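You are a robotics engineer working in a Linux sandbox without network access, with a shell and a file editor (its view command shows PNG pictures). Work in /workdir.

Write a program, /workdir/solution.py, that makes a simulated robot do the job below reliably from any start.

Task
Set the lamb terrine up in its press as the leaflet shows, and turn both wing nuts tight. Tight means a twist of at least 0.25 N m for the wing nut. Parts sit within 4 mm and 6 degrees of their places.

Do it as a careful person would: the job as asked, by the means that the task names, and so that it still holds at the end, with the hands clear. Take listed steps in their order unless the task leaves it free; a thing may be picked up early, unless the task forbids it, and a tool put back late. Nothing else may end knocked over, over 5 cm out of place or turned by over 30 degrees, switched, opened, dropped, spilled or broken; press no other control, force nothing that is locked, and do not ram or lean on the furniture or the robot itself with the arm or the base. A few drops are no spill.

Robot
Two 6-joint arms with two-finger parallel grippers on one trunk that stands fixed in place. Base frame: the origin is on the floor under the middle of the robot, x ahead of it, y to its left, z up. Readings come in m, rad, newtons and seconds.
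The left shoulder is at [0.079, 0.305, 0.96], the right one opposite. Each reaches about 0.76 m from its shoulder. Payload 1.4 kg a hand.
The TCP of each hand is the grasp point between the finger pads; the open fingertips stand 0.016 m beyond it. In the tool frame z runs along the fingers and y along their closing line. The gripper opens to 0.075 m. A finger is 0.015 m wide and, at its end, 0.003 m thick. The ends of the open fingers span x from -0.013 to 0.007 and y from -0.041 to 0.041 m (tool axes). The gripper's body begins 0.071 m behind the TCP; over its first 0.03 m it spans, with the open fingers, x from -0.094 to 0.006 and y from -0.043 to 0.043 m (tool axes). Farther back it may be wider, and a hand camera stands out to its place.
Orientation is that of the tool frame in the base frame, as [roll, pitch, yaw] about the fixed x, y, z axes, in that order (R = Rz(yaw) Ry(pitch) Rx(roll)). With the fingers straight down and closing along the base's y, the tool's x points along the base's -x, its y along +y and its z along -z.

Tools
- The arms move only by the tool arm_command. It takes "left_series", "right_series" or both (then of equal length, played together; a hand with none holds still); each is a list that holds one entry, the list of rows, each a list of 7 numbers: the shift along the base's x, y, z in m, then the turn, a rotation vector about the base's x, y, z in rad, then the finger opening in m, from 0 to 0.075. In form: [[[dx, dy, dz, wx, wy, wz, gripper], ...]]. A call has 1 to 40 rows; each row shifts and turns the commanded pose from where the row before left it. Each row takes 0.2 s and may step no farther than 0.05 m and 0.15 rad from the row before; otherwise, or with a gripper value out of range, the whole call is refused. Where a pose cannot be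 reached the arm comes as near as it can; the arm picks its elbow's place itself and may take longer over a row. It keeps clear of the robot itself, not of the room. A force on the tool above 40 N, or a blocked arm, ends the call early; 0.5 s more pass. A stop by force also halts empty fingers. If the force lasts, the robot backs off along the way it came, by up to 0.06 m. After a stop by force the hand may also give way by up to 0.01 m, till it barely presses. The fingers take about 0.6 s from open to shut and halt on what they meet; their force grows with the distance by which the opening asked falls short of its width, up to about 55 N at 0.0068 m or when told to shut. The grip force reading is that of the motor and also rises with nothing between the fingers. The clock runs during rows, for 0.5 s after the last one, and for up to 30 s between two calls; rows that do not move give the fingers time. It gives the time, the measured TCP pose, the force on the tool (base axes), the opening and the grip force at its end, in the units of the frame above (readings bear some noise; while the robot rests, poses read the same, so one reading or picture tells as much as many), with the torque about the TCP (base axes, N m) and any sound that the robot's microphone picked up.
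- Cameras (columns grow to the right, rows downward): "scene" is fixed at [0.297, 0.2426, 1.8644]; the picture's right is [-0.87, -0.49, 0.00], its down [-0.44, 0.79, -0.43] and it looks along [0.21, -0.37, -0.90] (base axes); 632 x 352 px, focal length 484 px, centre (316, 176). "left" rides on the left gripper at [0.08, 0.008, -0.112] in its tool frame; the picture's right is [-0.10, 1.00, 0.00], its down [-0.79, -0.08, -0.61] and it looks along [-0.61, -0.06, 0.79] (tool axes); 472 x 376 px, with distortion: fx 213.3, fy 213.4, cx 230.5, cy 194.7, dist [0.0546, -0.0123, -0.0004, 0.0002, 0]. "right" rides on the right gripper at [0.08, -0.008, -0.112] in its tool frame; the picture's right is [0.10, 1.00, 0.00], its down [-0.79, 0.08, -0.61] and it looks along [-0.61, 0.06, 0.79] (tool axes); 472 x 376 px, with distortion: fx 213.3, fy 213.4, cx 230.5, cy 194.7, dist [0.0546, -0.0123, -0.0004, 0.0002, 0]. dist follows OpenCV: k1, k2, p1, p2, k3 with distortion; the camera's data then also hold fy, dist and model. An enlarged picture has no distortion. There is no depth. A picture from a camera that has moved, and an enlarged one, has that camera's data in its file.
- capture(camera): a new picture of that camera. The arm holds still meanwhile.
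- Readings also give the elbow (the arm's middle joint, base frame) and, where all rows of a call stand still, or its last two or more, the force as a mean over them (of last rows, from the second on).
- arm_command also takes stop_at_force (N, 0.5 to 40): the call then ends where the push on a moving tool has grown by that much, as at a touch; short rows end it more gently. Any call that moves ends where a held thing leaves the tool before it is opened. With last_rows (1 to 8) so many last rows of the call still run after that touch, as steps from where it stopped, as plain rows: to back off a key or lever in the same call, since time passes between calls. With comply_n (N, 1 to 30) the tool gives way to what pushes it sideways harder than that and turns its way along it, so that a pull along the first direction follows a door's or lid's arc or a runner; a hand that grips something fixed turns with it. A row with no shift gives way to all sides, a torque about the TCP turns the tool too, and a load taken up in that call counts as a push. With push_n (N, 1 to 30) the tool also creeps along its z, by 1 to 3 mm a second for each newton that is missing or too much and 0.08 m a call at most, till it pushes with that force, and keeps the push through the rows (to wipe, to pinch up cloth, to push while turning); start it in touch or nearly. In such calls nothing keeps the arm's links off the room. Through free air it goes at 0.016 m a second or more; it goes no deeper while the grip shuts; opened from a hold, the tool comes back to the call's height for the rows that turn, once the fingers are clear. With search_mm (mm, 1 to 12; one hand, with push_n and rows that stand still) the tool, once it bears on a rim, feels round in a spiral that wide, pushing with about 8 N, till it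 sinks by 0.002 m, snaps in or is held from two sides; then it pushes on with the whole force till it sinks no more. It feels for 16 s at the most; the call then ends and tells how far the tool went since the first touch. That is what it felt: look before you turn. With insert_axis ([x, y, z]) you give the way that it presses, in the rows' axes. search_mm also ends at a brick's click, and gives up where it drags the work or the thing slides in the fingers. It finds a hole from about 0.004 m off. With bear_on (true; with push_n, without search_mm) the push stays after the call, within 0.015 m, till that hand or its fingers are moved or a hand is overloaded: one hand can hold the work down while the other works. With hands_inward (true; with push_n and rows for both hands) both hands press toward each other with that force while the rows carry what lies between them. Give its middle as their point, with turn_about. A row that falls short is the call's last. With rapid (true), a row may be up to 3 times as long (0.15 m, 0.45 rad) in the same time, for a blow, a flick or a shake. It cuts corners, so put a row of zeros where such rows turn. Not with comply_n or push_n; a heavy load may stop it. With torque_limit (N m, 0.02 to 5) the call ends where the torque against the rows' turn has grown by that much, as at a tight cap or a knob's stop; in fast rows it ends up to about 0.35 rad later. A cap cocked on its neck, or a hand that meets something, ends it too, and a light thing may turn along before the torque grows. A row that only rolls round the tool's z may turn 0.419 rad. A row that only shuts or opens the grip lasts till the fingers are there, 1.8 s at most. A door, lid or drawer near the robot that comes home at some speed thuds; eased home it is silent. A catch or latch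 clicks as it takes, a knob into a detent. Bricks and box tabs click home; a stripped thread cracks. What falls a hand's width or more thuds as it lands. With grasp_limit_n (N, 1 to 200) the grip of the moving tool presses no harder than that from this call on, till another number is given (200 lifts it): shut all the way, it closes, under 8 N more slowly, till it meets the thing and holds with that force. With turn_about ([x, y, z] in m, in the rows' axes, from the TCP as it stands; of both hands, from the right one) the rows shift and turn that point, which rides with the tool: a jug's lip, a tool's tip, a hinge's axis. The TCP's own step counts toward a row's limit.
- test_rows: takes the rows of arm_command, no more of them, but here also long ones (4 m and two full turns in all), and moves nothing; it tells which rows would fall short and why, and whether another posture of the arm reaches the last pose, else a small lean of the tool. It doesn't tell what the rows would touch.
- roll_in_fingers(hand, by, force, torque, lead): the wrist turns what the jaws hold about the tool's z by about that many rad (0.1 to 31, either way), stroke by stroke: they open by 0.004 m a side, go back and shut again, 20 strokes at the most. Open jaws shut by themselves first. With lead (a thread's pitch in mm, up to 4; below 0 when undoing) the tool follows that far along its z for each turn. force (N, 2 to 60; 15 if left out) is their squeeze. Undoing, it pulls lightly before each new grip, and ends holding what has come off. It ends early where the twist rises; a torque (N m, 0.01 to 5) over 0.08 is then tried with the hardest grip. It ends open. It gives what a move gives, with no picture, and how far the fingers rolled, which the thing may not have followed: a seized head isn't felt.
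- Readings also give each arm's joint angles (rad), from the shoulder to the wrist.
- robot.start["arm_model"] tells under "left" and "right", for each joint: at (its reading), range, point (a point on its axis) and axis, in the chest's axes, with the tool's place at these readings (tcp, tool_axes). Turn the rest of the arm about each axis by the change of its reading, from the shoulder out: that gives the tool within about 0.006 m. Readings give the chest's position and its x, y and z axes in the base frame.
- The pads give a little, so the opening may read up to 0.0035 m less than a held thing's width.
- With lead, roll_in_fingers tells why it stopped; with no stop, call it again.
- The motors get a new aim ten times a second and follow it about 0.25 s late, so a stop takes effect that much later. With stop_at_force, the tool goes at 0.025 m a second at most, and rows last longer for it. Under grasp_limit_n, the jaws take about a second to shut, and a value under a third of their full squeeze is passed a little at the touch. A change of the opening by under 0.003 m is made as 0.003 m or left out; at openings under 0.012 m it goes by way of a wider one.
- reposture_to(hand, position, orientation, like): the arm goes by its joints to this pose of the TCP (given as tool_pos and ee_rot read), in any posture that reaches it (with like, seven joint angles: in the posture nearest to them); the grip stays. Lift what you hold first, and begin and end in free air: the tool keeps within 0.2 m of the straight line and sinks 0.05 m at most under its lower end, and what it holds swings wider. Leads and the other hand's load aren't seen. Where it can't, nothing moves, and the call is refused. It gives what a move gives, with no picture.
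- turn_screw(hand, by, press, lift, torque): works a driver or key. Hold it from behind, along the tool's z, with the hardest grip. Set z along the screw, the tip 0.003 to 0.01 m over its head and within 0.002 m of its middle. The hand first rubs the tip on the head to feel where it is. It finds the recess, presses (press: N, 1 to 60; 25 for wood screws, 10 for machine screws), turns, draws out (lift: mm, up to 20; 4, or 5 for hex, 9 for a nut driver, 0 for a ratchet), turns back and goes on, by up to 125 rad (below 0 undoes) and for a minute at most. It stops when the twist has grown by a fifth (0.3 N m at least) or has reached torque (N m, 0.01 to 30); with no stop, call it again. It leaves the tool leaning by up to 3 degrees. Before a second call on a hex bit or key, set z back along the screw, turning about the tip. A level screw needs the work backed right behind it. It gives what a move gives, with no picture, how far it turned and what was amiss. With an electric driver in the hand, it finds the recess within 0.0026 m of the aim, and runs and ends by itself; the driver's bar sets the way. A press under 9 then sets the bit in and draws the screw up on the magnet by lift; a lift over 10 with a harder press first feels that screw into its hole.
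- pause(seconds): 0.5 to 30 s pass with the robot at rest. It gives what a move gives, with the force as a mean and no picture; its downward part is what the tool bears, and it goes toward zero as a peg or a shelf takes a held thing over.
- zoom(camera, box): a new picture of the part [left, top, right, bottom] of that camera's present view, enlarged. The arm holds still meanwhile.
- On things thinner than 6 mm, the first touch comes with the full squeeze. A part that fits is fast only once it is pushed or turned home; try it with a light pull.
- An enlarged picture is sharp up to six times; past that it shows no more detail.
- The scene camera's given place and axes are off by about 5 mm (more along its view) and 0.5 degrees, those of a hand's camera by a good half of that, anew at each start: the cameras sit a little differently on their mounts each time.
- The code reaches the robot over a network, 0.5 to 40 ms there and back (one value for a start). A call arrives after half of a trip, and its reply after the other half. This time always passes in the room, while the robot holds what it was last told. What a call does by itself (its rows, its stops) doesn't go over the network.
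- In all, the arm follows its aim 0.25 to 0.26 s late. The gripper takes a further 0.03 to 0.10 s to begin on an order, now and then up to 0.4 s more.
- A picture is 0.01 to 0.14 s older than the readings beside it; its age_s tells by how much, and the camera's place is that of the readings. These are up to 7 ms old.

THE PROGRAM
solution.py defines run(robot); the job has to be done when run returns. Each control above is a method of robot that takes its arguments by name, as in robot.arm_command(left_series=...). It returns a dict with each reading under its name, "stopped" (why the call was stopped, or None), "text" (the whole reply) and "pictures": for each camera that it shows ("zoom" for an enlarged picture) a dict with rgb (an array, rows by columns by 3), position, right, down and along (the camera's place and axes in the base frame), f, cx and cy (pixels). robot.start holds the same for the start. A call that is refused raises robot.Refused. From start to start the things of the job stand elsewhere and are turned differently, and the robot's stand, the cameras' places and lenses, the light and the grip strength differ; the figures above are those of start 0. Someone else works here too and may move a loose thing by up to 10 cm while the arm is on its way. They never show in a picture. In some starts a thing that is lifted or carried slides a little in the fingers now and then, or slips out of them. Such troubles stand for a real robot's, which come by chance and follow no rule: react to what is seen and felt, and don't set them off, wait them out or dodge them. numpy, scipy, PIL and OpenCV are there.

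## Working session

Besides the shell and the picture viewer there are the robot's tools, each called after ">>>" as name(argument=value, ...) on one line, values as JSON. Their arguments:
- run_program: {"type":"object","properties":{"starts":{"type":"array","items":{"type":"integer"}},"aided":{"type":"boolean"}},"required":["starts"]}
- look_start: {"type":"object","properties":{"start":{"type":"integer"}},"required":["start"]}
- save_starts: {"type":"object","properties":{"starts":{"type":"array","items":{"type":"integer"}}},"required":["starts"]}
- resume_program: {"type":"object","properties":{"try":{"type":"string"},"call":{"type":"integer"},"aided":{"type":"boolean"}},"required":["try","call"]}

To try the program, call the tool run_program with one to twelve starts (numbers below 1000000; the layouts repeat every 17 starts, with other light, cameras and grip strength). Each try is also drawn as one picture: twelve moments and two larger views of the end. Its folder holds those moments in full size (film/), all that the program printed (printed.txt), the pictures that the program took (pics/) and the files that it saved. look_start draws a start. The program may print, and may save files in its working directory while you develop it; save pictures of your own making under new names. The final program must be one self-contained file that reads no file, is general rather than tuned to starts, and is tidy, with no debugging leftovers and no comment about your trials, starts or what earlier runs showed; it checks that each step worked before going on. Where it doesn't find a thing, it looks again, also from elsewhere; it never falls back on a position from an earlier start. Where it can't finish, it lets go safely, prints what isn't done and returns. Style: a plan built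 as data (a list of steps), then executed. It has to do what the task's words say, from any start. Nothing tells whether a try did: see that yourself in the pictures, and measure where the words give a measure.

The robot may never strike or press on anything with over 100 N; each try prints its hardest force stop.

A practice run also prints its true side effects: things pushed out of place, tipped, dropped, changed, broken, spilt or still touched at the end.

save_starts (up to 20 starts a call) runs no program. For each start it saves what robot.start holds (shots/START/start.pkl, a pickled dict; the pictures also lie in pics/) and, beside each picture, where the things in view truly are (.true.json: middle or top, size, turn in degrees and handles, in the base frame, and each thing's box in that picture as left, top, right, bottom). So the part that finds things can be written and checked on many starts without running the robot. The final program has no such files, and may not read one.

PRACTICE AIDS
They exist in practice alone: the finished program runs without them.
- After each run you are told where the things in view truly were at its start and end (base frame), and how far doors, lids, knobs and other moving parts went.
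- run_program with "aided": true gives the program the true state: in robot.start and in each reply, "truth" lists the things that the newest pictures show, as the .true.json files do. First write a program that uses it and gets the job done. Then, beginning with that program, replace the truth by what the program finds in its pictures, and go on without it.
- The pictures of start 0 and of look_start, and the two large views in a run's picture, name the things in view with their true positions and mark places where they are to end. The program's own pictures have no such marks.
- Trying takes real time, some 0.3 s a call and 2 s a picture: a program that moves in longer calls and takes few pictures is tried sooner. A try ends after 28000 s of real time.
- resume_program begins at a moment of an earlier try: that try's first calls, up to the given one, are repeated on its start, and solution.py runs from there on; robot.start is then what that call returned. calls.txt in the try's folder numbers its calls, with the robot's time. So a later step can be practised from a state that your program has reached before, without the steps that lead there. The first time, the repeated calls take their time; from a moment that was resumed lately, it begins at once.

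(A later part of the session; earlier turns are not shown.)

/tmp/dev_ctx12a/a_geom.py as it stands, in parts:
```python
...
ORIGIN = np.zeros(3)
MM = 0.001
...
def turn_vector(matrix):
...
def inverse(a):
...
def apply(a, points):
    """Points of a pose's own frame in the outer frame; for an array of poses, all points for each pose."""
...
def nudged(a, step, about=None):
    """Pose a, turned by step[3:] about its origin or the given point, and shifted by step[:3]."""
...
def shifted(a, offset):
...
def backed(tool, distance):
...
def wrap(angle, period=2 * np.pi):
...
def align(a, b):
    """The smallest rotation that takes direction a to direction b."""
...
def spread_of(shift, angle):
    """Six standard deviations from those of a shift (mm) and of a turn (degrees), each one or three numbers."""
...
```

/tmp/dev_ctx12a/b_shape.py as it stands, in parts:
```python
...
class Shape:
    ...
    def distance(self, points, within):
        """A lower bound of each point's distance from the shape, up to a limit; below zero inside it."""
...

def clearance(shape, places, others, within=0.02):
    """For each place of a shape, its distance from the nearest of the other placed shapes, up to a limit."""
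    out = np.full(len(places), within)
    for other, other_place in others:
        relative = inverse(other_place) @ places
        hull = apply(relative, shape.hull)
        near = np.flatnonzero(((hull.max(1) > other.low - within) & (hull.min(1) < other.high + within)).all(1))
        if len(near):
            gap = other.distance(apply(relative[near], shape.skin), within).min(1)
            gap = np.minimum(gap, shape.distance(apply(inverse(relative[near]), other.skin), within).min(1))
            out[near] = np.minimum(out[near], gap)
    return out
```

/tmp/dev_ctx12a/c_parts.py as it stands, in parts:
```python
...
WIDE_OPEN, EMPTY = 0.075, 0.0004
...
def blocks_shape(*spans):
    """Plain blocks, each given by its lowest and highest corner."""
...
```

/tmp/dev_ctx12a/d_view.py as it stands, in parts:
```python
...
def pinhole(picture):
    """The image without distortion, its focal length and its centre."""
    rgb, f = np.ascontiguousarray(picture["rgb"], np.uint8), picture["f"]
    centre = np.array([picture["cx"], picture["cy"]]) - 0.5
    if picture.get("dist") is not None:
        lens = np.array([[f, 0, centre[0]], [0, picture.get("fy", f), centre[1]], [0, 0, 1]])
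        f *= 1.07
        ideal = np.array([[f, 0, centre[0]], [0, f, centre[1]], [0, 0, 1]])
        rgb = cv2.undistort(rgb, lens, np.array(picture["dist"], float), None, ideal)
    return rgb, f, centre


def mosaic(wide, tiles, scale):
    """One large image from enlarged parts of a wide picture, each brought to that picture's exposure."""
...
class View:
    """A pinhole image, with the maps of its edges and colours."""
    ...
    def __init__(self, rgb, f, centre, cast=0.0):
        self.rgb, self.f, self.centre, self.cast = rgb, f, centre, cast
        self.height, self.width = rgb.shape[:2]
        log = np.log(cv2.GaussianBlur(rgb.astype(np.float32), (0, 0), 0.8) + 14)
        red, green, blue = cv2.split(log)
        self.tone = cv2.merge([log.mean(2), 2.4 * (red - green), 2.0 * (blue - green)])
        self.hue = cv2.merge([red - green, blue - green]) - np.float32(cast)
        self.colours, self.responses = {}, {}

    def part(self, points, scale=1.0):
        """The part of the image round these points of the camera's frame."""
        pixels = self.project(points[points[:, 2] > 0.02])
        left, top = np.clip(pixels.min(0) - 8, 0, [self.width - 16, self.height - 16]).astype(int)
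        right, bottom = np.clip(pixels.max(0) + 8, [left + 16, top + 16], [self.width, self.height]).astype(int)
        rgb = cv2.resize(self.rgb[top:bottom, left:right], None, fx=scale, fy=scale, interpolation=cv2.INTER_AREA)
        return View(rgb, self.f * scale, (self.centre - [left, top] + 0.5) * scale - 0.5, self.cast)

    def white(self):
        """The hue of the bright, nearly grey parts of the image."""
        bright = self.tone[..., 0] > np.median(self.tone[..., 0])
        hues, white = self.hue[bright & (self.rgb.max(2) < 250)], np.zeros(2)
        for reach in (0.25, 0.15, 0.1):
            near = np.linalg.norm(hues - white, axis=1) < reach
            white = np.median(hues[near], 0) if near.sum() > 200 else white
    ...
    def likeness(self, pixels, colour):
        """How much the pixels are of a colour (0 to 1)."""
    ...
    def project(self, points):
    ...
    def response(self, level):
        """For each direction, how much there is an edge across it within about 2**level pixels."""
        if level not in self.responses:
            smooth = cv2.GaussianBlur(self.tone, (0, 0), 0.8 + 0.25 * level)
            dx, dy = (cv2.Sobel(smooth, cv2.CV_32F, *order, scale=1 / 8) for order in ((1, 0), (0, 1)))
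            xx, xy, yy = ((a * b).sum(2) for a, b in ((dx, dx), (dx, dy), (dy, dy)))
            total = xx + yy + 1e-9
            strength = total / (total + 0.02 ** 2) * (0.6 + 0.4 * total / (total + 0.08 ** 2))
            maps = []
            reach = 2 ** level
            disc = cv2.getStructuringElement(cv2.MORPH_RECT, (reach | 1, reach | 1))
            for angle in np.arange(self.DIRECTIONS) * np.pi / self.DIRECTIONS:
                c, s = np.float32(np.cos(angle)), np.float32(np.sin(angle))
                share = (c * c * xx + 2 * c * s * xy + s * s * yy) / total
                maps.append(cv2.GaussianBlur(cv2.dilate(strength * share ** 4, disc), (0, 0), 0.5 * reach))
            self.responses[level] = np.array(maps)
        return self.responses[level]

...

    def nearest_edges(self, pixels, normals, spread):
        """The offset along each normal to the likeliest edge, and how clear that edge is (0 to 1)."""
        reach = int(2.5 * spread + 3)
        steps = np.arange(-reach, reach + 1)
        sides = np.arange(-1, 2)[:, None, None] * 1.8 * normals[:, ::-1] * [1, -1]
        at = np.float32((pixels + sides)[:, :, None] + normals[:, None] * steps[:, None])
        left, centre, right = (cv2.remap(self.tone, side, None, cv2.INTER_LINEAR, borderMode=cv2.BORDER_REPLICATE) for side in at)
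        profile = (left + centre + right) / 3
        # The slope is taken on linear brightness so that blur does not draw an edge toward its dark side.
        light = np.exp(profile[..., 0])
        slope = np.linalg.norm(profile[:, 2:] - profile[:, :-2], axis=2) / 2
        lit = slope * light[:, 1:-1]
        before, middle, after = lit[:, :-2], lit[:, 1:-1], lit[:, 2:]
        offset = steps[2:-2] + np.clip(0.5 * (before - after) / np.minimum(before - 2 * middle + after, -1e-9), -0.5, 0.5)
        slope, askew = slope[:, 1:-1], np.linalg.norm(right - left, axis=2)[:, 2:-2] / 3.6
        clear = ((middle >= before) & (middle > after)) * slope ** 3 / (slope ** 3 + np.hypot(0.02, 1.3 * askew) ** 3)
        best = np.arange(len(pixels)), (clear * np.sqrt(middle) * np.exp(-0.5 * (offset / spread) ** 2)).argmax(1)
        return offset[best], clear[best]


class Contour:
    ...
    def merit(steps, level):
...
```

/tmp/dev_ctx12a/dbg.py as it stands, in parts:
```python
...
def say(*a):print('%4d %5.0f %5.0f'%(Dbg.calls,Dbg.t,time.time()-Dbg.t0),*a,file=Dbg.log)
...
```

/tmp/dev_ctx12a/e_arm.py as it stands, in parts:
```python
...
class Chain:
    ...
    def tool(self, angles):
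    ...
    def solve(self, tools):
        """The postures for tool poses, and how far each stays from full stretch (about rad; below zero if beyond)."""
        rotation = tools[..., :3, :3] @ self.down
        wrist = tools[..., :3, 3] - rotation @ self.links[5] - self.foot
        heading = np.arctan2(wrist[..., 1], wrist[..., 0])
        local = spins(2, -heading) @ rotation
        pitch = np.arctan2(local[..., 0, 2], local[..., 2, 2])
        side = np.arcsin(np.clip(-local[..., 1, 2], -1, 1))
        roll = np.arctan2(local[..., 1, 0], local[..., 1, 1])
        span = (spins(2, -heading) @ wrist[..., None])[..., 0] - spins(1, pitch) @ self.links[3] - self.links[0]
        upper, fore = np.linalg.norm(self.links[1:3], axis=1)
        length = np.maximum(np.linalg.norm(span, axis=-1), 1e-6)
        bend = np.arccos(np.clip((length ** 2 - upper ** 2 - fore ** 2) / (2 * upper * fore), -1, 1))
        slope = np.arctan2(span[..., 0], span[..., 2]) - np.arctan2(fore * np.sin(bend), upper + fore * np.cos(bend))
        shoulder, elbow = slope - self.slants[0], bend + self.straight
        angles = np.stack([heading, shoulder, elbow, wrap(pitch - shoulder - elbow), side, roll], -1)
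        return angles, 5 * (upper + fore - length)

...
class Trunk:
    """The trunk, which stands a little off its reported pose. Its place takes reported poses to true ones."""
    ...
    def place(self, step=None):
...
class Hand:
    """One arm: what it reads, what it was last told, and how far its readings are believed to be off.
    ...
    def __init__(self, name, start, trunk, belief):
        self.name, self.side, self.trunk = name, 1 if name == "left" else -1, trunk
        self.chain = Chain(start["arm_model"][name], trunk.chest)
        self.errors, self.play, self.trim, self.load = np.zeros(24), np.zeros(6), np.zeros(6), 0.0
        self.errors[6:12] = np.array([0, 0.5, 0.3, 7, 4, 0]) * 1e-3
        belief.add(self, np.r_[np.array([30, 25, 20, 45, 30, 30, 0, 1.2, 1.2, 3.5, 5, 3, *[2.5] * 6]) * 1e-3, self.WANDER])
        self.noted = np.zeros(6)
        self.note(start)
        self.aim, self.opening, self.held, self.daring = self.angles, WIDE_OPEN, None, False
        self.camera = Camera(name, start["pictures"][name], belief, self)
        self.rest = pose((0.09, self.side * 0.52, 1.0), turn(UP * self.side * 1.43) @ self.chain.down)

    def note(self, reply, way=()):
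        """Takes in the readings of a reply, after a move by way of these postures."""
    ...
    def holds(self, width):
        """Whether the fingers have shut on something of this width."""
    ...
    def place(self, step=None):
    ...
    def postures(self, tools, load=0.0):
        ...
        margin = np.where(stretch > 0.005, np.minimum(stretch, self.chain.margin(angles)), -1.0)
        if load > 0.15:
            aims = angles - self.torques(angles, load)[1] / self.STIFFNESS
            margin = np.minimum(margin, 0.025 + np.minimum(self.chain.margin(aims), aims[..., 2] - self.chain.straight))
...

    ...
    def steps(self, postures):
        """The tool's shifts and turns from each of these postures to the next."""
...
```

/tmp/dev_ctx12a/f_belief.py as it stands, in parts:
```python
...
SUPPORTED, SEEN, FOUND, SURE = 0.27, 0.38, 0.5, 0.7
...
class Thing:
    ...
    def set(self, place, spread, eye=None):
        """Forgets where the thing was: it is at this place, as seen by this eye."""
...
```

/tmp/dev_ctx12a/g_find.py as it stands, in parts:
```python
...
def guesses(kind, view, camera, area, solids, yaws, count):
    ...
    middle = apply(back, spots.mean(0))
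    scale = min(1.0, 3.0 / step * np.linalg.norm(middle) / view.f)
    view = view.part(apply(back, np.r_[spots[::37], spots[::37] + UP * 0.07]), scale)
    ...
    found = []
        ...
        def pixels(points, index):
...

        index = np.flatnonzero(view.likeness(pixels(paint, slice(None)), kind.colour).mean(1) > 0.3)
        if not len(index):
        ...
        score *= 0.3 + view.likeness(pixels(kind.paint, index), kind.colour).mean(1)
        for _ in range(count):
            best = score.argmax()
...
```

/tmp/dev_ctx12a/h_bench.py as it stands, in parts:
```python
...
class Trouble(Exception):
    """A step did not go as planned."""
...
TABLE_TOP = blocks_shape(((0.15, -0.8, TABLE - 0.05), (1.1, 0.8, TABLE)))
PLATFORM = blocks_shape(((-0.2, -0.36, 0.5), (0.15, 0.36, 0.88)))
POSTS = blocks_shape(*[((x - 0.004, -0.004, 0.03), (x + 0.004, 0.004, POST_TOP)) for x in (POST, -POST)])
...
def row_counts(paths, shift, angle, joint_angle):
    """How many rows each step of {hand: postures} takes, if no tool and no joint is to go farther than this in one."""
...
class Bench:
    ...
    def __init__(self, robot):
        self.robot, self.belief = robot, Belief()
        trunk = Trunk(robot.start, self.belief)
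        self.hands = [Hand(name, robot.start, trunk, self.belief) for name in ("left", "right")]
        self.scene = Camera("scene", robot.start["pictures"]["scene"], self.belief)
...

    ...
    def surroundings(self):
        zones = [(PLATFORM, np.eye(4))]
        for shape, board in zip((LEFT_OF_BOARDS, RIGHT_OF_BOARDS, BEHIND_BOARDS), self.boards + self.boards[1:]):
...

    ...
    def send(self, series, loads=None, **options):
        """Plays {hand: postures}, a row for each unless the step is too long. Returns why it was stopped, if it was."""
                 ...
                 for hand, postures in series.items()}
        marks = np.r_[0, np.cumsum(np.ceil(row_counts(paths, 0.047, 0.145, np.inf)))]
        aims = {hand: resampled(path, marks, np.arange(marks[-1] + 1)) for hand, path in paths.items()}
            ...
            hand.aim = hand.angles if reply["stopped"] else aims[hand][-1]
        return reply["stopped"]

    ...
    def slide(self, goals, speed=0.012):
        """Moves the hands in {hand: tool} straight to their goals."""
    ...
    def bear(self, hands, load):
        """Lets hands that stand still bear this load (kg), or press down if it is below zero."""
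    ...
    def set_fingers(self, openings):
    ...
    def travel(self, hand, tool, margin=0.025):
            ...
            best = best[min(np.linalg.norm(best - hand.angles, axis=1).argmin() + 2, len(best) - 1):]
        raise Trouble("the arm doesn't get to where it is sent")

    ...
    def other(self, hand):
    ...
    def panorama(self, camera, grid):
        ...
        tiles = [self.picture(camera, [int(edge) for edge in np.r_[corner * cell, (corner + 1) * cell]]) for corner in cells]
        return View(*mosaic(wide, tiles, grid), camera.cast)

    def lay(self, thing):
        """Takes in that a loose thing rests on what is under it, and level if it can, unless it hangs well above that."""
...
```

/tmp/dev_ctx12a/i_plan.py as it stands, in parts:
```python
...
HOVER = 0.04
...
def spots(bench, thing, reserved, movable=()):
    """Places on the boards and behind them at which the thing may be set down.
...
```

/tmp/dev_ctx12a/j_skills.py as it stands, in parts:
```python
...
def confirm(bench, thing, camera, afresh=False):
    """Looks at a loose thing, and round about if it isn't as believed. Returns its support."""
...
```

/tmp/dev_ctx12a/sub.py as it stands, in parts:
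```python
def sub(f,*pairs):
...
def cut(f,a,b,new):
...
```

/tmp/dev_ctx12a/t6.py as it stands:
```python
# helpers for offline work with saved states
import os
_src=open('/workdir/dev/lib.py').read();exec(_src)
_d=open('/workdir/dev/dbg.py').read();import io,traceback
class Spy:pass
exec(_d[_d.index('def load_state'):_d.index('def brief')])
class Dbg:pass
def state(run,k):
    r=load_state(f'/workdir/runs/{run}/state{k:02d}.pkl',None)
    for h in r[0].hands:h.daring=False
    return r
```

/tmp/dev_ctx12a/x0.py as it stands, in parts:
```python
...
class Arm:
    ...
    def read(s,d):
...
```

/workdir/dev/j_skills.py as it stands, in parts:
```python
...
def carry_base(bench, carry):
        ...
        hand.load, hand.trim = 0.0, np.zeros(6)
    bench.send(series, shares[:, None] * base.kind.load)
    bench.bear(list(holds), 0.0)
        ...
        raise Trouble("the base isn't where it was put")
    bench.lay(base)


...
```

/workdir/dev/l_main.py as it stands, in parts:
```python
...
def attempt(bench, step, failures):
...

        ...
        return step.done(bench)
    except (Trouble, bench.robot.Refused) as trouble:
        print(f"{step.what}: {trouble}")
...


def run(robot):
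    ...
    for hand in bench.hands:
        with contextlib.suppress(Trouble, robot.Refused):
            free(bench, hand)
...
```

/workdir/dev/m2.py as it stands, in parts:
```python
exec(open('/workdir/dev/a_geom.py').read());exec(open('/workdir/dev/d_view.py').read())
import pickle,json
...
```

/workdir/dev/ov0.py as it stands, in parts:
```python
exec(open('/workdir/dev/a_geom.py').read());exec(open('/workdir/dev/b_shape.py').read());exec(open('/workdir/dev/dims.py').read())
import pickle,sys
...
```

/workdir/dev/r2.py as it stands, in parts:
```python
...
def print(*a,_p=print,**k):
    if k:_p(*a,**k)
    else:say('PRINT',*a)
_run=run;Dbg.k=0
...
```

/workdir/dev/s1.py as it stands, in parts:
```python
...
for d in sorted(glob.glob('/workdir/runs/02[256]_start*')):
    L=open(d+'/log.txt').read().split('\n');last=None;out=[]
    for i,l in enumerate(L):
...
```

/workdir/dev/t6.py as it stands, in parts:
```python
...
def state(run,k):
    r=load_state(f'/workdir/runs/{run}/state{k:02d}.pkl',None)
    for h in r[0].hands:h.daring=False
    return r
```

```bash
cd /workdir/dev; export OMP_NUM_THREADS=1 OPENBLAS_NUM_THREADS=1; cat sub.py; cat > /tmp/e1.py <<'E'
exec(open('/workdir/dev/sub.py').read())
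sub('b_shape.py','''        if len(near):
            gap = other.distance(apply(relative[near], shape.skin), within).min(1)
            gap = np.minimum(gap, shape.distance(apply(inverse(relative[near]), other.skin), within).min(1))
            out[near] = np.minimum(out[near], gap)
''','''        for batch in batches(near, 200000 // max(len(shape.skin), len(other.skin))):
            gap = other.distance(apply(relative[batch], shape.skin), within).min(1)
            gap = np.minimum(gap, shape.distance(apply(inverse(relative[batch]), other.skin), within).min(1))
            out[batch] = np.minimum(out[batch], gap)
''','''def clearance(shape''','''def batches(items, size):
    return [items[first:first + size] for first in range(0, len(items), size)]


def clearance(shape''')
cut('d_view.py','''            smooth = cv2.GaussianBlur(self.tone, (0, 0), 0.8 + 0.25 * level)''','''    def nearest_edges''','''            xx = xy = yy = np.float32(0)
            for channel in range(3):
                smooth = cv2.GaussianBlur(self.tone[..., channel], (0, 0), 0.8 + 0.25 * level)
                dx, dy = (cv2.Sobel(smooth, cv2.CV_32F, *order, scale=1 / 8) for order in ((1, 0), (0, 1)))
                xx, xy, yy = xx + dx * dx, xy + dx * dy, yy + dy * dy
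            total = xx + yy + 1e-9
            strength = 255 * total / (total + 0.02 ** 2) * (0.6 + 0.4 * total / (total + 0.08 ** 2))
            maps, reach = np.zeros((self.DIRECTIONS, self.height, self.width), np.uint8), 2 ** level
            square = np.ones((reach | 1, reach | 1), np.uint8)
            for image, angle in zip(maps, np.arange(self.DIRECTIONS) * np.pi / self.DIRECTIONS):
                c, s = np.float32(np.cos(angle)), np.float32(np.sin(angle))
                share = np.square((c * c * xx + 2 * c * s * xy + s * s * yy) / total)
                image[:] = cv2.GaussianBlur(cv2.dilate(cv2.convertScaleAbs(strength * share ** 2), square), (0, 0), 0.5 * reach)
            self.responses[level] = maps
        return self.responses[level]

    def edge_support(self, pixels, normals, level):
        direction = np.round(np.arctan2(normals[..., 1], normals[..., 0]) / np.pi * self.DIRECTIONS).astype(int)
        return self.at(self.response(level), pixels, direction % self.DIRECTIONS) / np.float32(255)

''')
sub('d_view.py','''        pixels = self.project(points[points[:, 2] > 0.02])
        left, top = np.clip(pixels.min(0) - 8, 0, [self.width - 16, self.height - 16]).astype(int)
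        right, bottom = np.clip(pixels.max(0) + 8, [left + 16, top + 16], [self.width, self.height]).astype(int)
''','''        pixels, size, least = self.project(points), np.array([self.width, self.height]), max(16, int(4 / scale))
        left, top = np.clip(pixels.min(0) - 8, 0, size - least).astype(int)
        right, bottom = np.clip(pixels.max(0) + 8, [left + least, top + least], size).astype(int)
''','''        rgb = cv2.undistort(rgb, lens''','''        rgb = cv2.undistort(rgb, lens''',
'''        log = np.log(cv2.GaussianBlur(rgb.astype(np.float32), (0, 0), 0.8) + 14)
        red, green, blue = cv2.split(log)
        self.tone = cv2.merge([log.mean(2), 2.4''','''        red, green, blue = (np.log(cv2.GaussianBlur(np.float32(plane), (0, 0), 0.8) + 14) for plane in cv2.split(rgb))
        self.tone = cv2.merge([(red + green + blue) / 3, 2.4''')
cut('g_find.py','''        index = np.flatnonzero(view.likeness(''','''        for _ in range(count):''','''        def merit(index):
            at = pixels(points, index)
            normals = (pixels(points + kind.shape.tangent[samples] * MM, index) - at)[..., ::-1] * [1, -1]
            edges = view.edge_support(at, normals, 1) @ weight / weight.sum()
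            return edges * (0.3 + view.likeness(pixels(kind.paint, index), kind.colour).mean(1))

        index = np.flatnonzero(view.likeness(pixels(paint, slice(None)), kind.colour).mean(1) > 0.3)
        if not len(index):
            continue
        edges = kind.shape.edges(apply(inverse(shifted(posture, np.median(spots[index], 0))), camera[:3, 3]))
        samples, points, outline = (column[np.linspace(0, len(column) - 1, 70).astype(int)] for column in edges)
        weight = kind.shape.weight[samples] * np.where(outline, 1.0, 0.6)
        score = np.concatenate([merit(batch) for batch in batches(index, 2000)])
''')
sub('g_find.py','scale = min(1.0, 3.0 / step * np.linalg.norm(middle) / view.f)','scale = np.clip(3.0 / step * np.linalg.norm(middle) / view.f, 0.02, 1.0)')
sub('e_arm.py','''        angles = np.stack([heading, shoulder, elbow, wrap(pitch - shoulder - elbow), side, roll], -1)
''','''        angles = np.stack([heading, shoulder, elbow, wrap(pitch - shoulder - elbow + np.pi / 2) - np.pi / 2, side, roll], -1)
''','''        self.aim, self.opening, self.held, self.daring = self.angles, WIDE_OPEN, None, False
''','''        self.aim, self.opening, self.held, self.daring = self.angles, WIDE_OPEN, None, False
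        # The postures that the arm has failed to reach.
        self.barred = []
''','''        if load > 0.15:
            aims = angles''','''        for barred in self.barred:
            margin = np.where(np.abs(angles - barred).max(-1) < 0.15, -1.0, margin)
        if load > 0.15:
            aims = angles''')
cut('h_bench.py','''        marks = np.r_[0, np.cumsum(np.ceil(''','''        return reply["stopped"]''','''        counts = np.ceil(row_counts(paths, 0.049, 0.148, np.inf)).astype(int)
        rows = {hand: np.repeat(hand.steps(path) / counts[:, None], counts, 0) for hand, path in paths.items()}
        for first in range(0, counts.sum(), 40):
            reply = self.robot.arm_command(**options, **{
                hand.name + "_series": [[row + [hand.opening] for row in rows[hand][first:first + 40].tolist()]] for hand in series})
            lags = [hand.chain.tool(hand.aim)[:3, 3] + rows[hand][:first + 40, :3].sum(0) - reply[hand.name + "_tool_pos"]
                    for hand in series]
            if reply["stopped"] or np.linalg.norm(lags) > 0.03:
                break
        for hand, postures in series.items():
            hand.note(reply, postures[:-4] if len(postures) > 9 and not reply["stopped"] else ())
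            hand.aim = hand.angles if reply["stopped"] else paths[hand][-1]
''')
sub('h_bench.py','''PLATFORM = blocks_shape(((-0.2, -0.36, 0.5), (0.15, 0.36, 0.88)))''','''PLATFORM = blocks_shape(((-0.2, -0.36, 0.5), (0.15, 0.36, 0.88)), ((0.15, -0.36, 0.5), (0.162, 0.36, 0.85)))''',
'''zones = [(PLATFORM, np.eye(4))]''','''zones = [(PLATFORM, self.trunk.place())]''',
'''        trunk = Trunk(robot.start, self.belief)
        self.hands = [Hand(name, robot.start, trunk, self.belief)''','''        self.trunk = Trunk(robot.start, self.belief)
        self.hands = [Hand(name, robot.start, self.trunk, self.belief)''',
'''        raise Trouble("the arm doesn't get to where it is sent")''','''        if tool is not hand.rest:
            hand.barred.append(ends[1])
        raise Trouble("the arm doesn't get to where it is sent")''')
cut('j_skills.py','''    bench.send(series, shares[:, None]''','''    bench.lay(base)''','''    stopped = bench.send(series, shares[:, None] * base.kind.load)
    bench.bear(list(holds), 0.0)
    holding = [hand for hand in holds if hand.holds(0.008)] or list(holds)
    reached = np.array([hand.place()[:3, 3] for hand in holding])
    meant = np.array([(path[[0, -1]] @ holds[hand])[:, :3, 3] for hand in holding]).swapaxes(0, 1)
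    end = np.linalg.norm(reached - meant, axis=2).sum(1).argmin()
    swerve = turn_vector(align(meant[end, 0] - meant[end, 1], reached[0] - reached[1])) if len(holding) > 1 else ORIGIN
    base.set(nudged(path[-end], np.r_[np.mean(reached - meant[end], 0), swerve] * [1, 1, 0, 0, 0, 1]),
             spread_of((6, 4, 2), (1, 2.5, 2)))
    bench.set_fingers(dict.fromkeys(holds, 0.045))
    bench.slide({hand: backed(hand.place(), HOVER) for hand in holds})
    if stopped or min([confirm(bench, base, hand.camera) for hand in holds]) < SEEN:
        base.merit = 0.0
        raise Trouble(stopped or "the base isn't where it was put")
''')
sub('l_main.py','except (Trouble, bench.robot.Refused) as trouble:','except Exception as trouble:','with contextlib.suppress(Trouble, robot.Refused):','with contextlib.suppress(Exception):')
sub('dbg.py',"    else:say('PRINT',*a)","    else:say('PRINT',*a,'EXC '+traceback.format_exc()[-900:] if sys.exc_info()[0] and not isinstance(sys.exc_info()[1],Trouble) else '')")
sub('t6.py',"    for h in r[0].hands:h.daring=False","    for h in r[0].hands:h.daring=False;h.barred=getattr(h,'barred',[]);r[0].trunk=h.trunk")
E
python /tmp/e1.py; grep -n "def wrap" -A3 a_geom.py; python t11.py 027_start67
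```

```text
def sub(f,*pairs):
    f='/workdir/dev/'+f;s=open(f).read()
    for a,b in zip(pairs[::2],pairs[1::2]):
        assert s.count(a)==1,(f,a,s.count(a));s=s.replace(a,b)
    open(f,'w').write(s)
def cut(f,a,b,new):
    f='/workdir/dev/'+f;s=open(f).read();i=s.index(a);j=s.index(b,i+1) if b else len(s);open(f,'w').write(s[:i]+new+s[j:])
97:def wrap(angle, period=2 * np.pi):
98-    return (angle + period / 2) % period - period / 2
99-
100-
imports 84
state 110
find mould board 0.91 0.9s 253 120
find parts board 0.88 1.0s 253 112
find base 0.69 1.2s 253 112
find mould 0.88 0.4s 253 107
find pan 0.81 2.2s 253 109
find plate 0.92 1.5s 253 104
find beam 0.79 7.1s 253 107
find spring 0.84 1.0s 253 144
find spring 0.74 1.0s 253 144
find nut 0.78 1.2s 253 146
find nut 0.75 1.3s 253 146
find washer 0.93 0.9s 253 149
find washer 0.93 0.9s 253 149
374 267Traceback (most recent call last):
  File "/tmp/e1.py", line 110, in <module>
    sub('dbg.py',"    else:say('PRINT',*a)","    else:say('PRINT',*a,'EXC '+traceback.format_exc()[-900:] if sys.exc_info()[0] and not isinstance(sys.exc_info()[1],Trouble) else '')")
    ~~~^^^^^^^^^^^^^^^^^^^^^^^^^^^^^^^^^^^^^^^^^^^^^^^^^^^^^^^^^^^^^^^^^^^^^^^^^^^^^^^^^^^^^^^^^^^^^^^^^^^^^^^^^^^^^^^^^^^^^^^^^^^^^^^^^^^^^^^^^^^^^^^^^^^^^^^^^^^^^^^^^^^^^^^^^^^^^^^^
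  File "<string>", line 4, in sub
AssertionError: ('/workdir/dev/dbg.py', "    else:say('PRINT',*a)", 0)
```

```bash
cd /workdir/dev; export OMP_NUM_THREADS=1 OPENBLAS_NUM_THREADS=1; grep -n "PRINT" dbg.py; cat > /tmp/e2.py <<'E'
exec(open('/workdir/dev/sub.py').read())
sub('dbg.py',"else:say('PRINT',*a)\n" if "else:say('PRINT',*a)\n" in open('/workdir/dev/dbg.py').read() else "say('PRINT',*a)","say('PRINT',*a,'EXC '+traceback.format_exc()[-900:] if sys.exc_info()[0] and not isinstance(sys.exc_info()[1],Trouble) else '')")
sub('t6.py',"    for h in r[0].hands:h.daring=False","    for h in r[0].hands:h.daring=False;h.barred=getattr(h,'barred',[]);r[0].trunk=h.trunk")
sub('h_bench.py','''        return View(*mosaic(wide, tiles, grid), camera.cast)''','''        points = points + 0.1 * (points - points.mean(0))
        return View(*mosaic(wide, tiles, grid), camera.cast).part(apply(inverse(camera.place()), points))''')
cut('d_view.py','''        red, green, blue = (np.log(''','''    def part(''','''        self.colours, self.responses = {}, {}

    def logs(self):
        return (np.log(cv2.GaussianBlur(np.float32(plane), (0, 0), 0.8) + 14) for plane in cv2.split(self.rgb))

    @functools.cached_property
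    def tone(self):
        red, green, blue = self.logs()
        return cv2.merge([(red + green + blue) / 3, 2.4 * (red - green), 2.0 * (blue - green)])

    @functools.cached_property
    def hue(self):
        red, green, blue = self.logs()
        return cv2.merge([red - green, blue - green]) - np.float32(self.cast)

''')
E
python /tmp/e2.py; grep -n "PRINT" dbg.py; python t11.py 027_start67 | tail -3;python t11.py 027_start53 | tail -15
```

```text
find washer 0.93 1.0s 254 149
find washer 0.93 1.0s 254 149
377 267
state 110
find mould board 0.95 0.9s 253 118
find parts board 0.93 1.0s 253 112
find base 0.62 1.0s 253 110
find mould 0.94 0.4s 253 107
find pan 0.77 2.3s 253 108
find plate 0.86 1.7s 253 104
find beam 0.80 7.8s 253 107
find spring 0.84 1.3s 268 163
find spring 0.74 1.3s 268 164
find nut 0.81 1.4s 270 165
find nut 0.76 1.6s 270 165
find washer 0.96 1.1s 275 169
find washer 0.96 1.2s 275 169
376 267Traceback (most recent call last):
  File "/tmp/e2.py", line 2, in <module>
    sub('dbg.py',"else:say('PRINT',*a)\n" if "else:say('PRINT',*a)\n" in open('/workdir/dev/dbg.py').read() else "say('PRINT',*a)","say('PRINT',*a,'EXC '+traceback.format_exc()[-900:] if sys.exc_info()[0] and not isinstance(sys.exc_info()[1],Trouble) else '')")
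    ~~~^^^^^^^^^^^^^^^^^^^^^^^^^^^^^^^^^^^^^^^^^^^^^^^^^^^^^^^^^^^^^^^^^^^^^^^^^^^^^^^^^^^^^^^^^^^^^^^^^^^^^^^^^^^^^^^^^^^^^^^^^^^^^^^^^^^^^^^^^^^^^^^^^^^^^^^^^^^^^^^^^^^^^^^^^^^^^^^^^^^^^^^^^^^^^^^^^^^^^^^^^^^^^^^^^^^^^^^^^^^^^^^^^^^^^^^^^^^^^^^^^^^^^^^^^^^^^^
  File "<string>", line 4, in sub
AssertionError: ('/workdir/dev/dbg.py', "say('PRINT',*a)", 0)
```

```bash
cd /workdir/dev; export OMP_NUM_THREADS=1 OPENBLAS_NUM_THREADS=1; sed -i "2s/sub('dbg.py'/sub('r2.py'/" /tmp/e2.py; sed -i "2d" /tmp/e2.py; python - <<'E'
exec(open('/workdir/dev/sub.py').read())
sub('r2.py',"else:say('PRINT',*a)","else:say('PRINT',*a,'EXC '+traceback.format_exc()[-900:] if sys.exc_info()[0] and not isinstance(sys.exc_info()[1],Trouble) else '')")
E
python /tmp/e2.py; python t11.py 027_start67 | tail -3;python t11.py 027_start53 | tail -15
```

```text
find washer 0.93 1.0s 182 77
find washer 0.93 0.9s 182 77
254 145
state 110
find mould board 0.95 1.0s 141 43
find parts board 0.93 1.2s 141 38
find base 0.62 1.1s 141 37
find mould 0.94 0.5s 141 35
find pan 0.77 2.3s 141 35
find plate 0.86 1.7s 141 32
find beam 0.80 7.2s 141 35
find spring 0.84 1.3s 197 92
find spring 0.74 1.1s 197 92
find nut 0.81 1.2s 200 94
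find nut 0.76 1.5s 200 94
find washer 0.96 1.1s 200 98
find washer 0.96 1.1s 200 97
268 163
```

```bash
cd /workdir/dev; export OMP_NUM_THREADS=1 OPENBLAS_NUM_THREADS=1; cat t10.py | head -60; cat t4.py | head -30
```

```text
# Monte Carlo of the planner: things are teleported, with arm errors, landing errors and someone who moves things
exec(open('/workdir/dev/lib.py').read())
import traceback
class R:pass
def lean(T):return np.degrees(np.arccos(-T[2,2]))
def trial(seed):
    rng=np.random.default_rng(seed);n=seed%17;log=[]
    D=pickle.load(open(f'/workdir/lay/{n}.pkl','rb'));r=R();r.start=D['start'];b=Bench(r)
    off=nudged(np.eye(4),rng.normal(size=6)*spread_of((6,5,0),(0,0,.7)),np.array([.4,0,0]))
    for t,(nm,p) in zip(b.things,D['things']):t.pose=off@p
    for h in b.hands:h.set_reading(h.rest);h.errors[:6]=rng.normal(size=6)*np.array([25,20,15,40,28,28])*1e-3
    b.hands[0].trunk.error=rng.normal(size=6)*spread_of((6,6,3),(.7,.7,1))
    for t in b.things[7:]:
        if not can_take(b,t):t.pose=lowered(t.shape,t.pose,b.floors())
    victim=[b.things[rng.integers(3,11)] if rng.random()<MOVE else None,rng.integers(2)]
    def someone(t):
        if t is not victim[0]:return
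        if victim[1] and not t.seat and not b.placed:victim[1]=0;return
        victim[0]=None
        z=ground(b.floors(),t.centre()[None])[0]
        for _ in range(60):
            a=rng.uniform(0,7);d=rng.uniform(.03,.1);p=nudged(t.pose,np.array([d*np.cos(a),d*np.sin(a),0,0,0,rng.normal()*.25]),t.centre())
            feet=apply(p,t.shape.middle+(t.shape.hull-t.shape.middle)*.8)
            if np.abs(ground(b.floors(),feet)-z).max()<.002 and clearance(t.shape,p[None],b.solids([t,*b.boards])+[(FITTINGS,b.boards[1].pose)]+b.surroundings())[0]>.008 and reach(b,p[:3,3])<.7 and feet[:,0].min()>b.boards[0].centre()[0]-.14:
                t.pose=p;log.append('moved %s r%.2f'%(t.name,reach(b,t.centre())));return
    def fetch_(t,goal):
        someone(t)
        for _ in range(5):
            g=goal();h,gr,T,st=route(b,t,g)
            if st.daring and st.table().min()>STRAIN:log.append('strain')
            if st is g:return
            t.pose=nudged(st.place,rng.normal(size=6)*spread_of((2,2,0),(0,0,3)))
        raise Trouble('regrasps '+t.name)
    def place():
        for k in range(4):
            plan=choose_site(b)
            if plan or abs(b.base.centre()[1])<.04:break
            s=plan_shove(b)
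            if s is None:raise Trouble('no shove')
            b.base.pose=nudged(s[0][-1],rng.normal(size=6)*spread_of((5,10,0),(0,0,4)));log.append('shove')
        if not plan:raise Trouble('no site')
        site,moves=plan
        for t,p in moves:
            fetch_(t,lambda:station_at(b,t,p,b.obstacles([t]),True));t.pose=nudged(p,rng.normal(size=6)*spread_of((1.5,1.5,0),(0,0,1.5)))
        c=plan_carry(b,site)
        if not c or clearance(b.base.shape,c[0][-1:],b.solids([b.base,*b.boards]))[0]<.003:raise Trouble('base way')
        for _ in range(30):
            p=nudged(c[0][-1],rng.normal(size=6)*spread_of((7,5,0),(0,0,1.5))+[-.002,0,0,0,0,0])
            if clearance(b.base.shape,p[None],b.solids([b.base,*b.boards]))[0]>0:break
        b.base.pose=stance(b,p)
        if not stands_ready(b):raise Trouble('stand')
        b.placed=True
    def put(name,side):
        seat=seat_place(b.base.pose,name,side)
        t=min([t for t in b.named(name) if not t.seat],key=lambda t:(not can_take(b,t),side*seat[:3,0]@-t.centre()))
        fetch_(t,lambda:seat_station(b.hands,t,t.kind.grasps,seat,b.obstacles([t])));t.pose=seat;t.seat=(side,)
    def turn_(nut):
        if not seat_station(b.hands,nut,WING_GRIPS,nut.pose,b.obstacles([nut])).best():raise Trouble('turn')
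    b.placed=False
    steps=[place]+[functools.partial(put,t.name,s) for t,s in turns(b)]+[functools.partial(turn_,t) for t in b.named('nut')]
# offline planner test: things are teleported
exec(open('/workdir/dev/lib.py').read())
class R:pass
def lean(T):return np.degrees(np.arccos(-T[2,2]))
def draw_top(b,extra=()):
    im=np.full((420,400,3),255,np.uint8)
    for sh,p in b.surroundings()+b.solids()+list(extra):
        for c,_ in sh.solids:
            q=apply(p,c);uv=np.c_[200-q[:,1]*450,400-(q[:,0]-.1)*550];cv2.polylines(im,[cv2.convexHull(uv.astype(np.int32))],True,(0,0,255) if any(p is e[1] for e in extra) else (90,90,90),1)
    return im
ims=[]
if os.environ.get('VERB'):
    def tr(n,fmt):
        f=globals()[n]
        def g(*a,**k):
            r=f(*a,**k);print('   ',n,fmt(a,r),flush=True);return r
        globals()[n]=g
    tr('plan_carry',lambda a,r:(a[1][:2,3],[t.name for t in a[2]] if len(a)>2 else '',r and round(r[0][1][2,3]-TABLE,3)))
    tr('within_reach',lambda a,r:r)
    tr('plan_parking',lambda a,r:([t.name for t in a[2]],len(a[4]) if len(a)>4 else 0,r is not None))
trail=[]
def mark(n,ch):
    f=globals()[n]
    def g(*a,**k):
        r=f(*a,**k)
        if n!='plan_parking' or len(a)<5:trail.append(ch.upper() if r is not None and r is not False else ch)
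        return r
    globals()[n]=g
mark('plan_carry','c');mark('within_reach','r');mark('plan_parking','p')
for n in map(int,sys.argv[1].split(',')):
```

```bash
cd /workdir/runs; grep -H "PRINT" 027_*/log.txt | sed 's/\/log.txt//' | cut -c1-170 | grep -v start64; for s in 0 62 57 58 52 61 55; do tail -2 027_start$s/log.txt | head -1 | cut -c1-30; done; cd ../dev; python build.py dbg.py r2.py; python -c "import ast;ast.parse(open('/workdir/solution.py').read())"; cat build.py
```

```text
027_start0:  76   118   365 PRINT stand the base within reach: a move was stopped: stopped in row 9 (right hand): the held thing left the tool; the commanded pose is now 
027_start0: 114   172   471 PRINT stand the base within reach: the base isn't where it was put
027_start0: 259   372   894 PRINT stand the base within reach: the base doesn't stand well
027_start0: 407   556  1213 PRINT set the mould in the pan: a move was stopped: stopped in row 5 (right hand): the held thing left the tool; the commanded pose is now the
027_start0: 938  1151  2242 PRINT start the second wing nut: the nut can't be put in as it is held
027_start58:  80   139   413 PRINT stand the base within reach: a move was stopped: stopped in row 6 (left hand): the held thing left the tool; the commanded pose is now 
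027_start58: 206   312   764 PRINT set the drip pan on the base: a move was stopped: stopped in row 8 (left hand): the held thing left the tool; the commanded pose is now
027_start61: 480   641  1377 PRINT put the second spring on: the fingers missed the spring
027_start61: 576   776  1623 PRINT put the second spring on: row 1 steps farther than a row can; nothing moved
027_start62: 405   515  1159 PRINT put the first spring on: there is no way to bring the spring to its place
027_start62: 430   554  1226 PRINT put the first spring on: there is no way to bring the spring to its place
1327  1860  3649 DONE [('s bas
1135  1750  3526 DONE [('s bas
1055  1516  3379 DONE [('s bas
1139  1718  3443 DONE [('s bas
1051  1550  3130 DONE [('s bas
1173  1776  3492 DONE [('s bas
1096  1591  3211 DONE [('s bas
3021 lines
import sys,glob
mods=sorted(glob.glob('/workdir/dev/[a-m]_*.py'))
s='\n\n\n'.join(open(f).read().strip('\n') for f in mods)+'\n'
for extra in sys.argv[1:]:s+='\n\n'+open('/workdir/dev/'+extra).read()
open('/workdir/solution.py','w').write(s);compile(s,'solution.py','exec');print(s.count('\n'),'lines')
```

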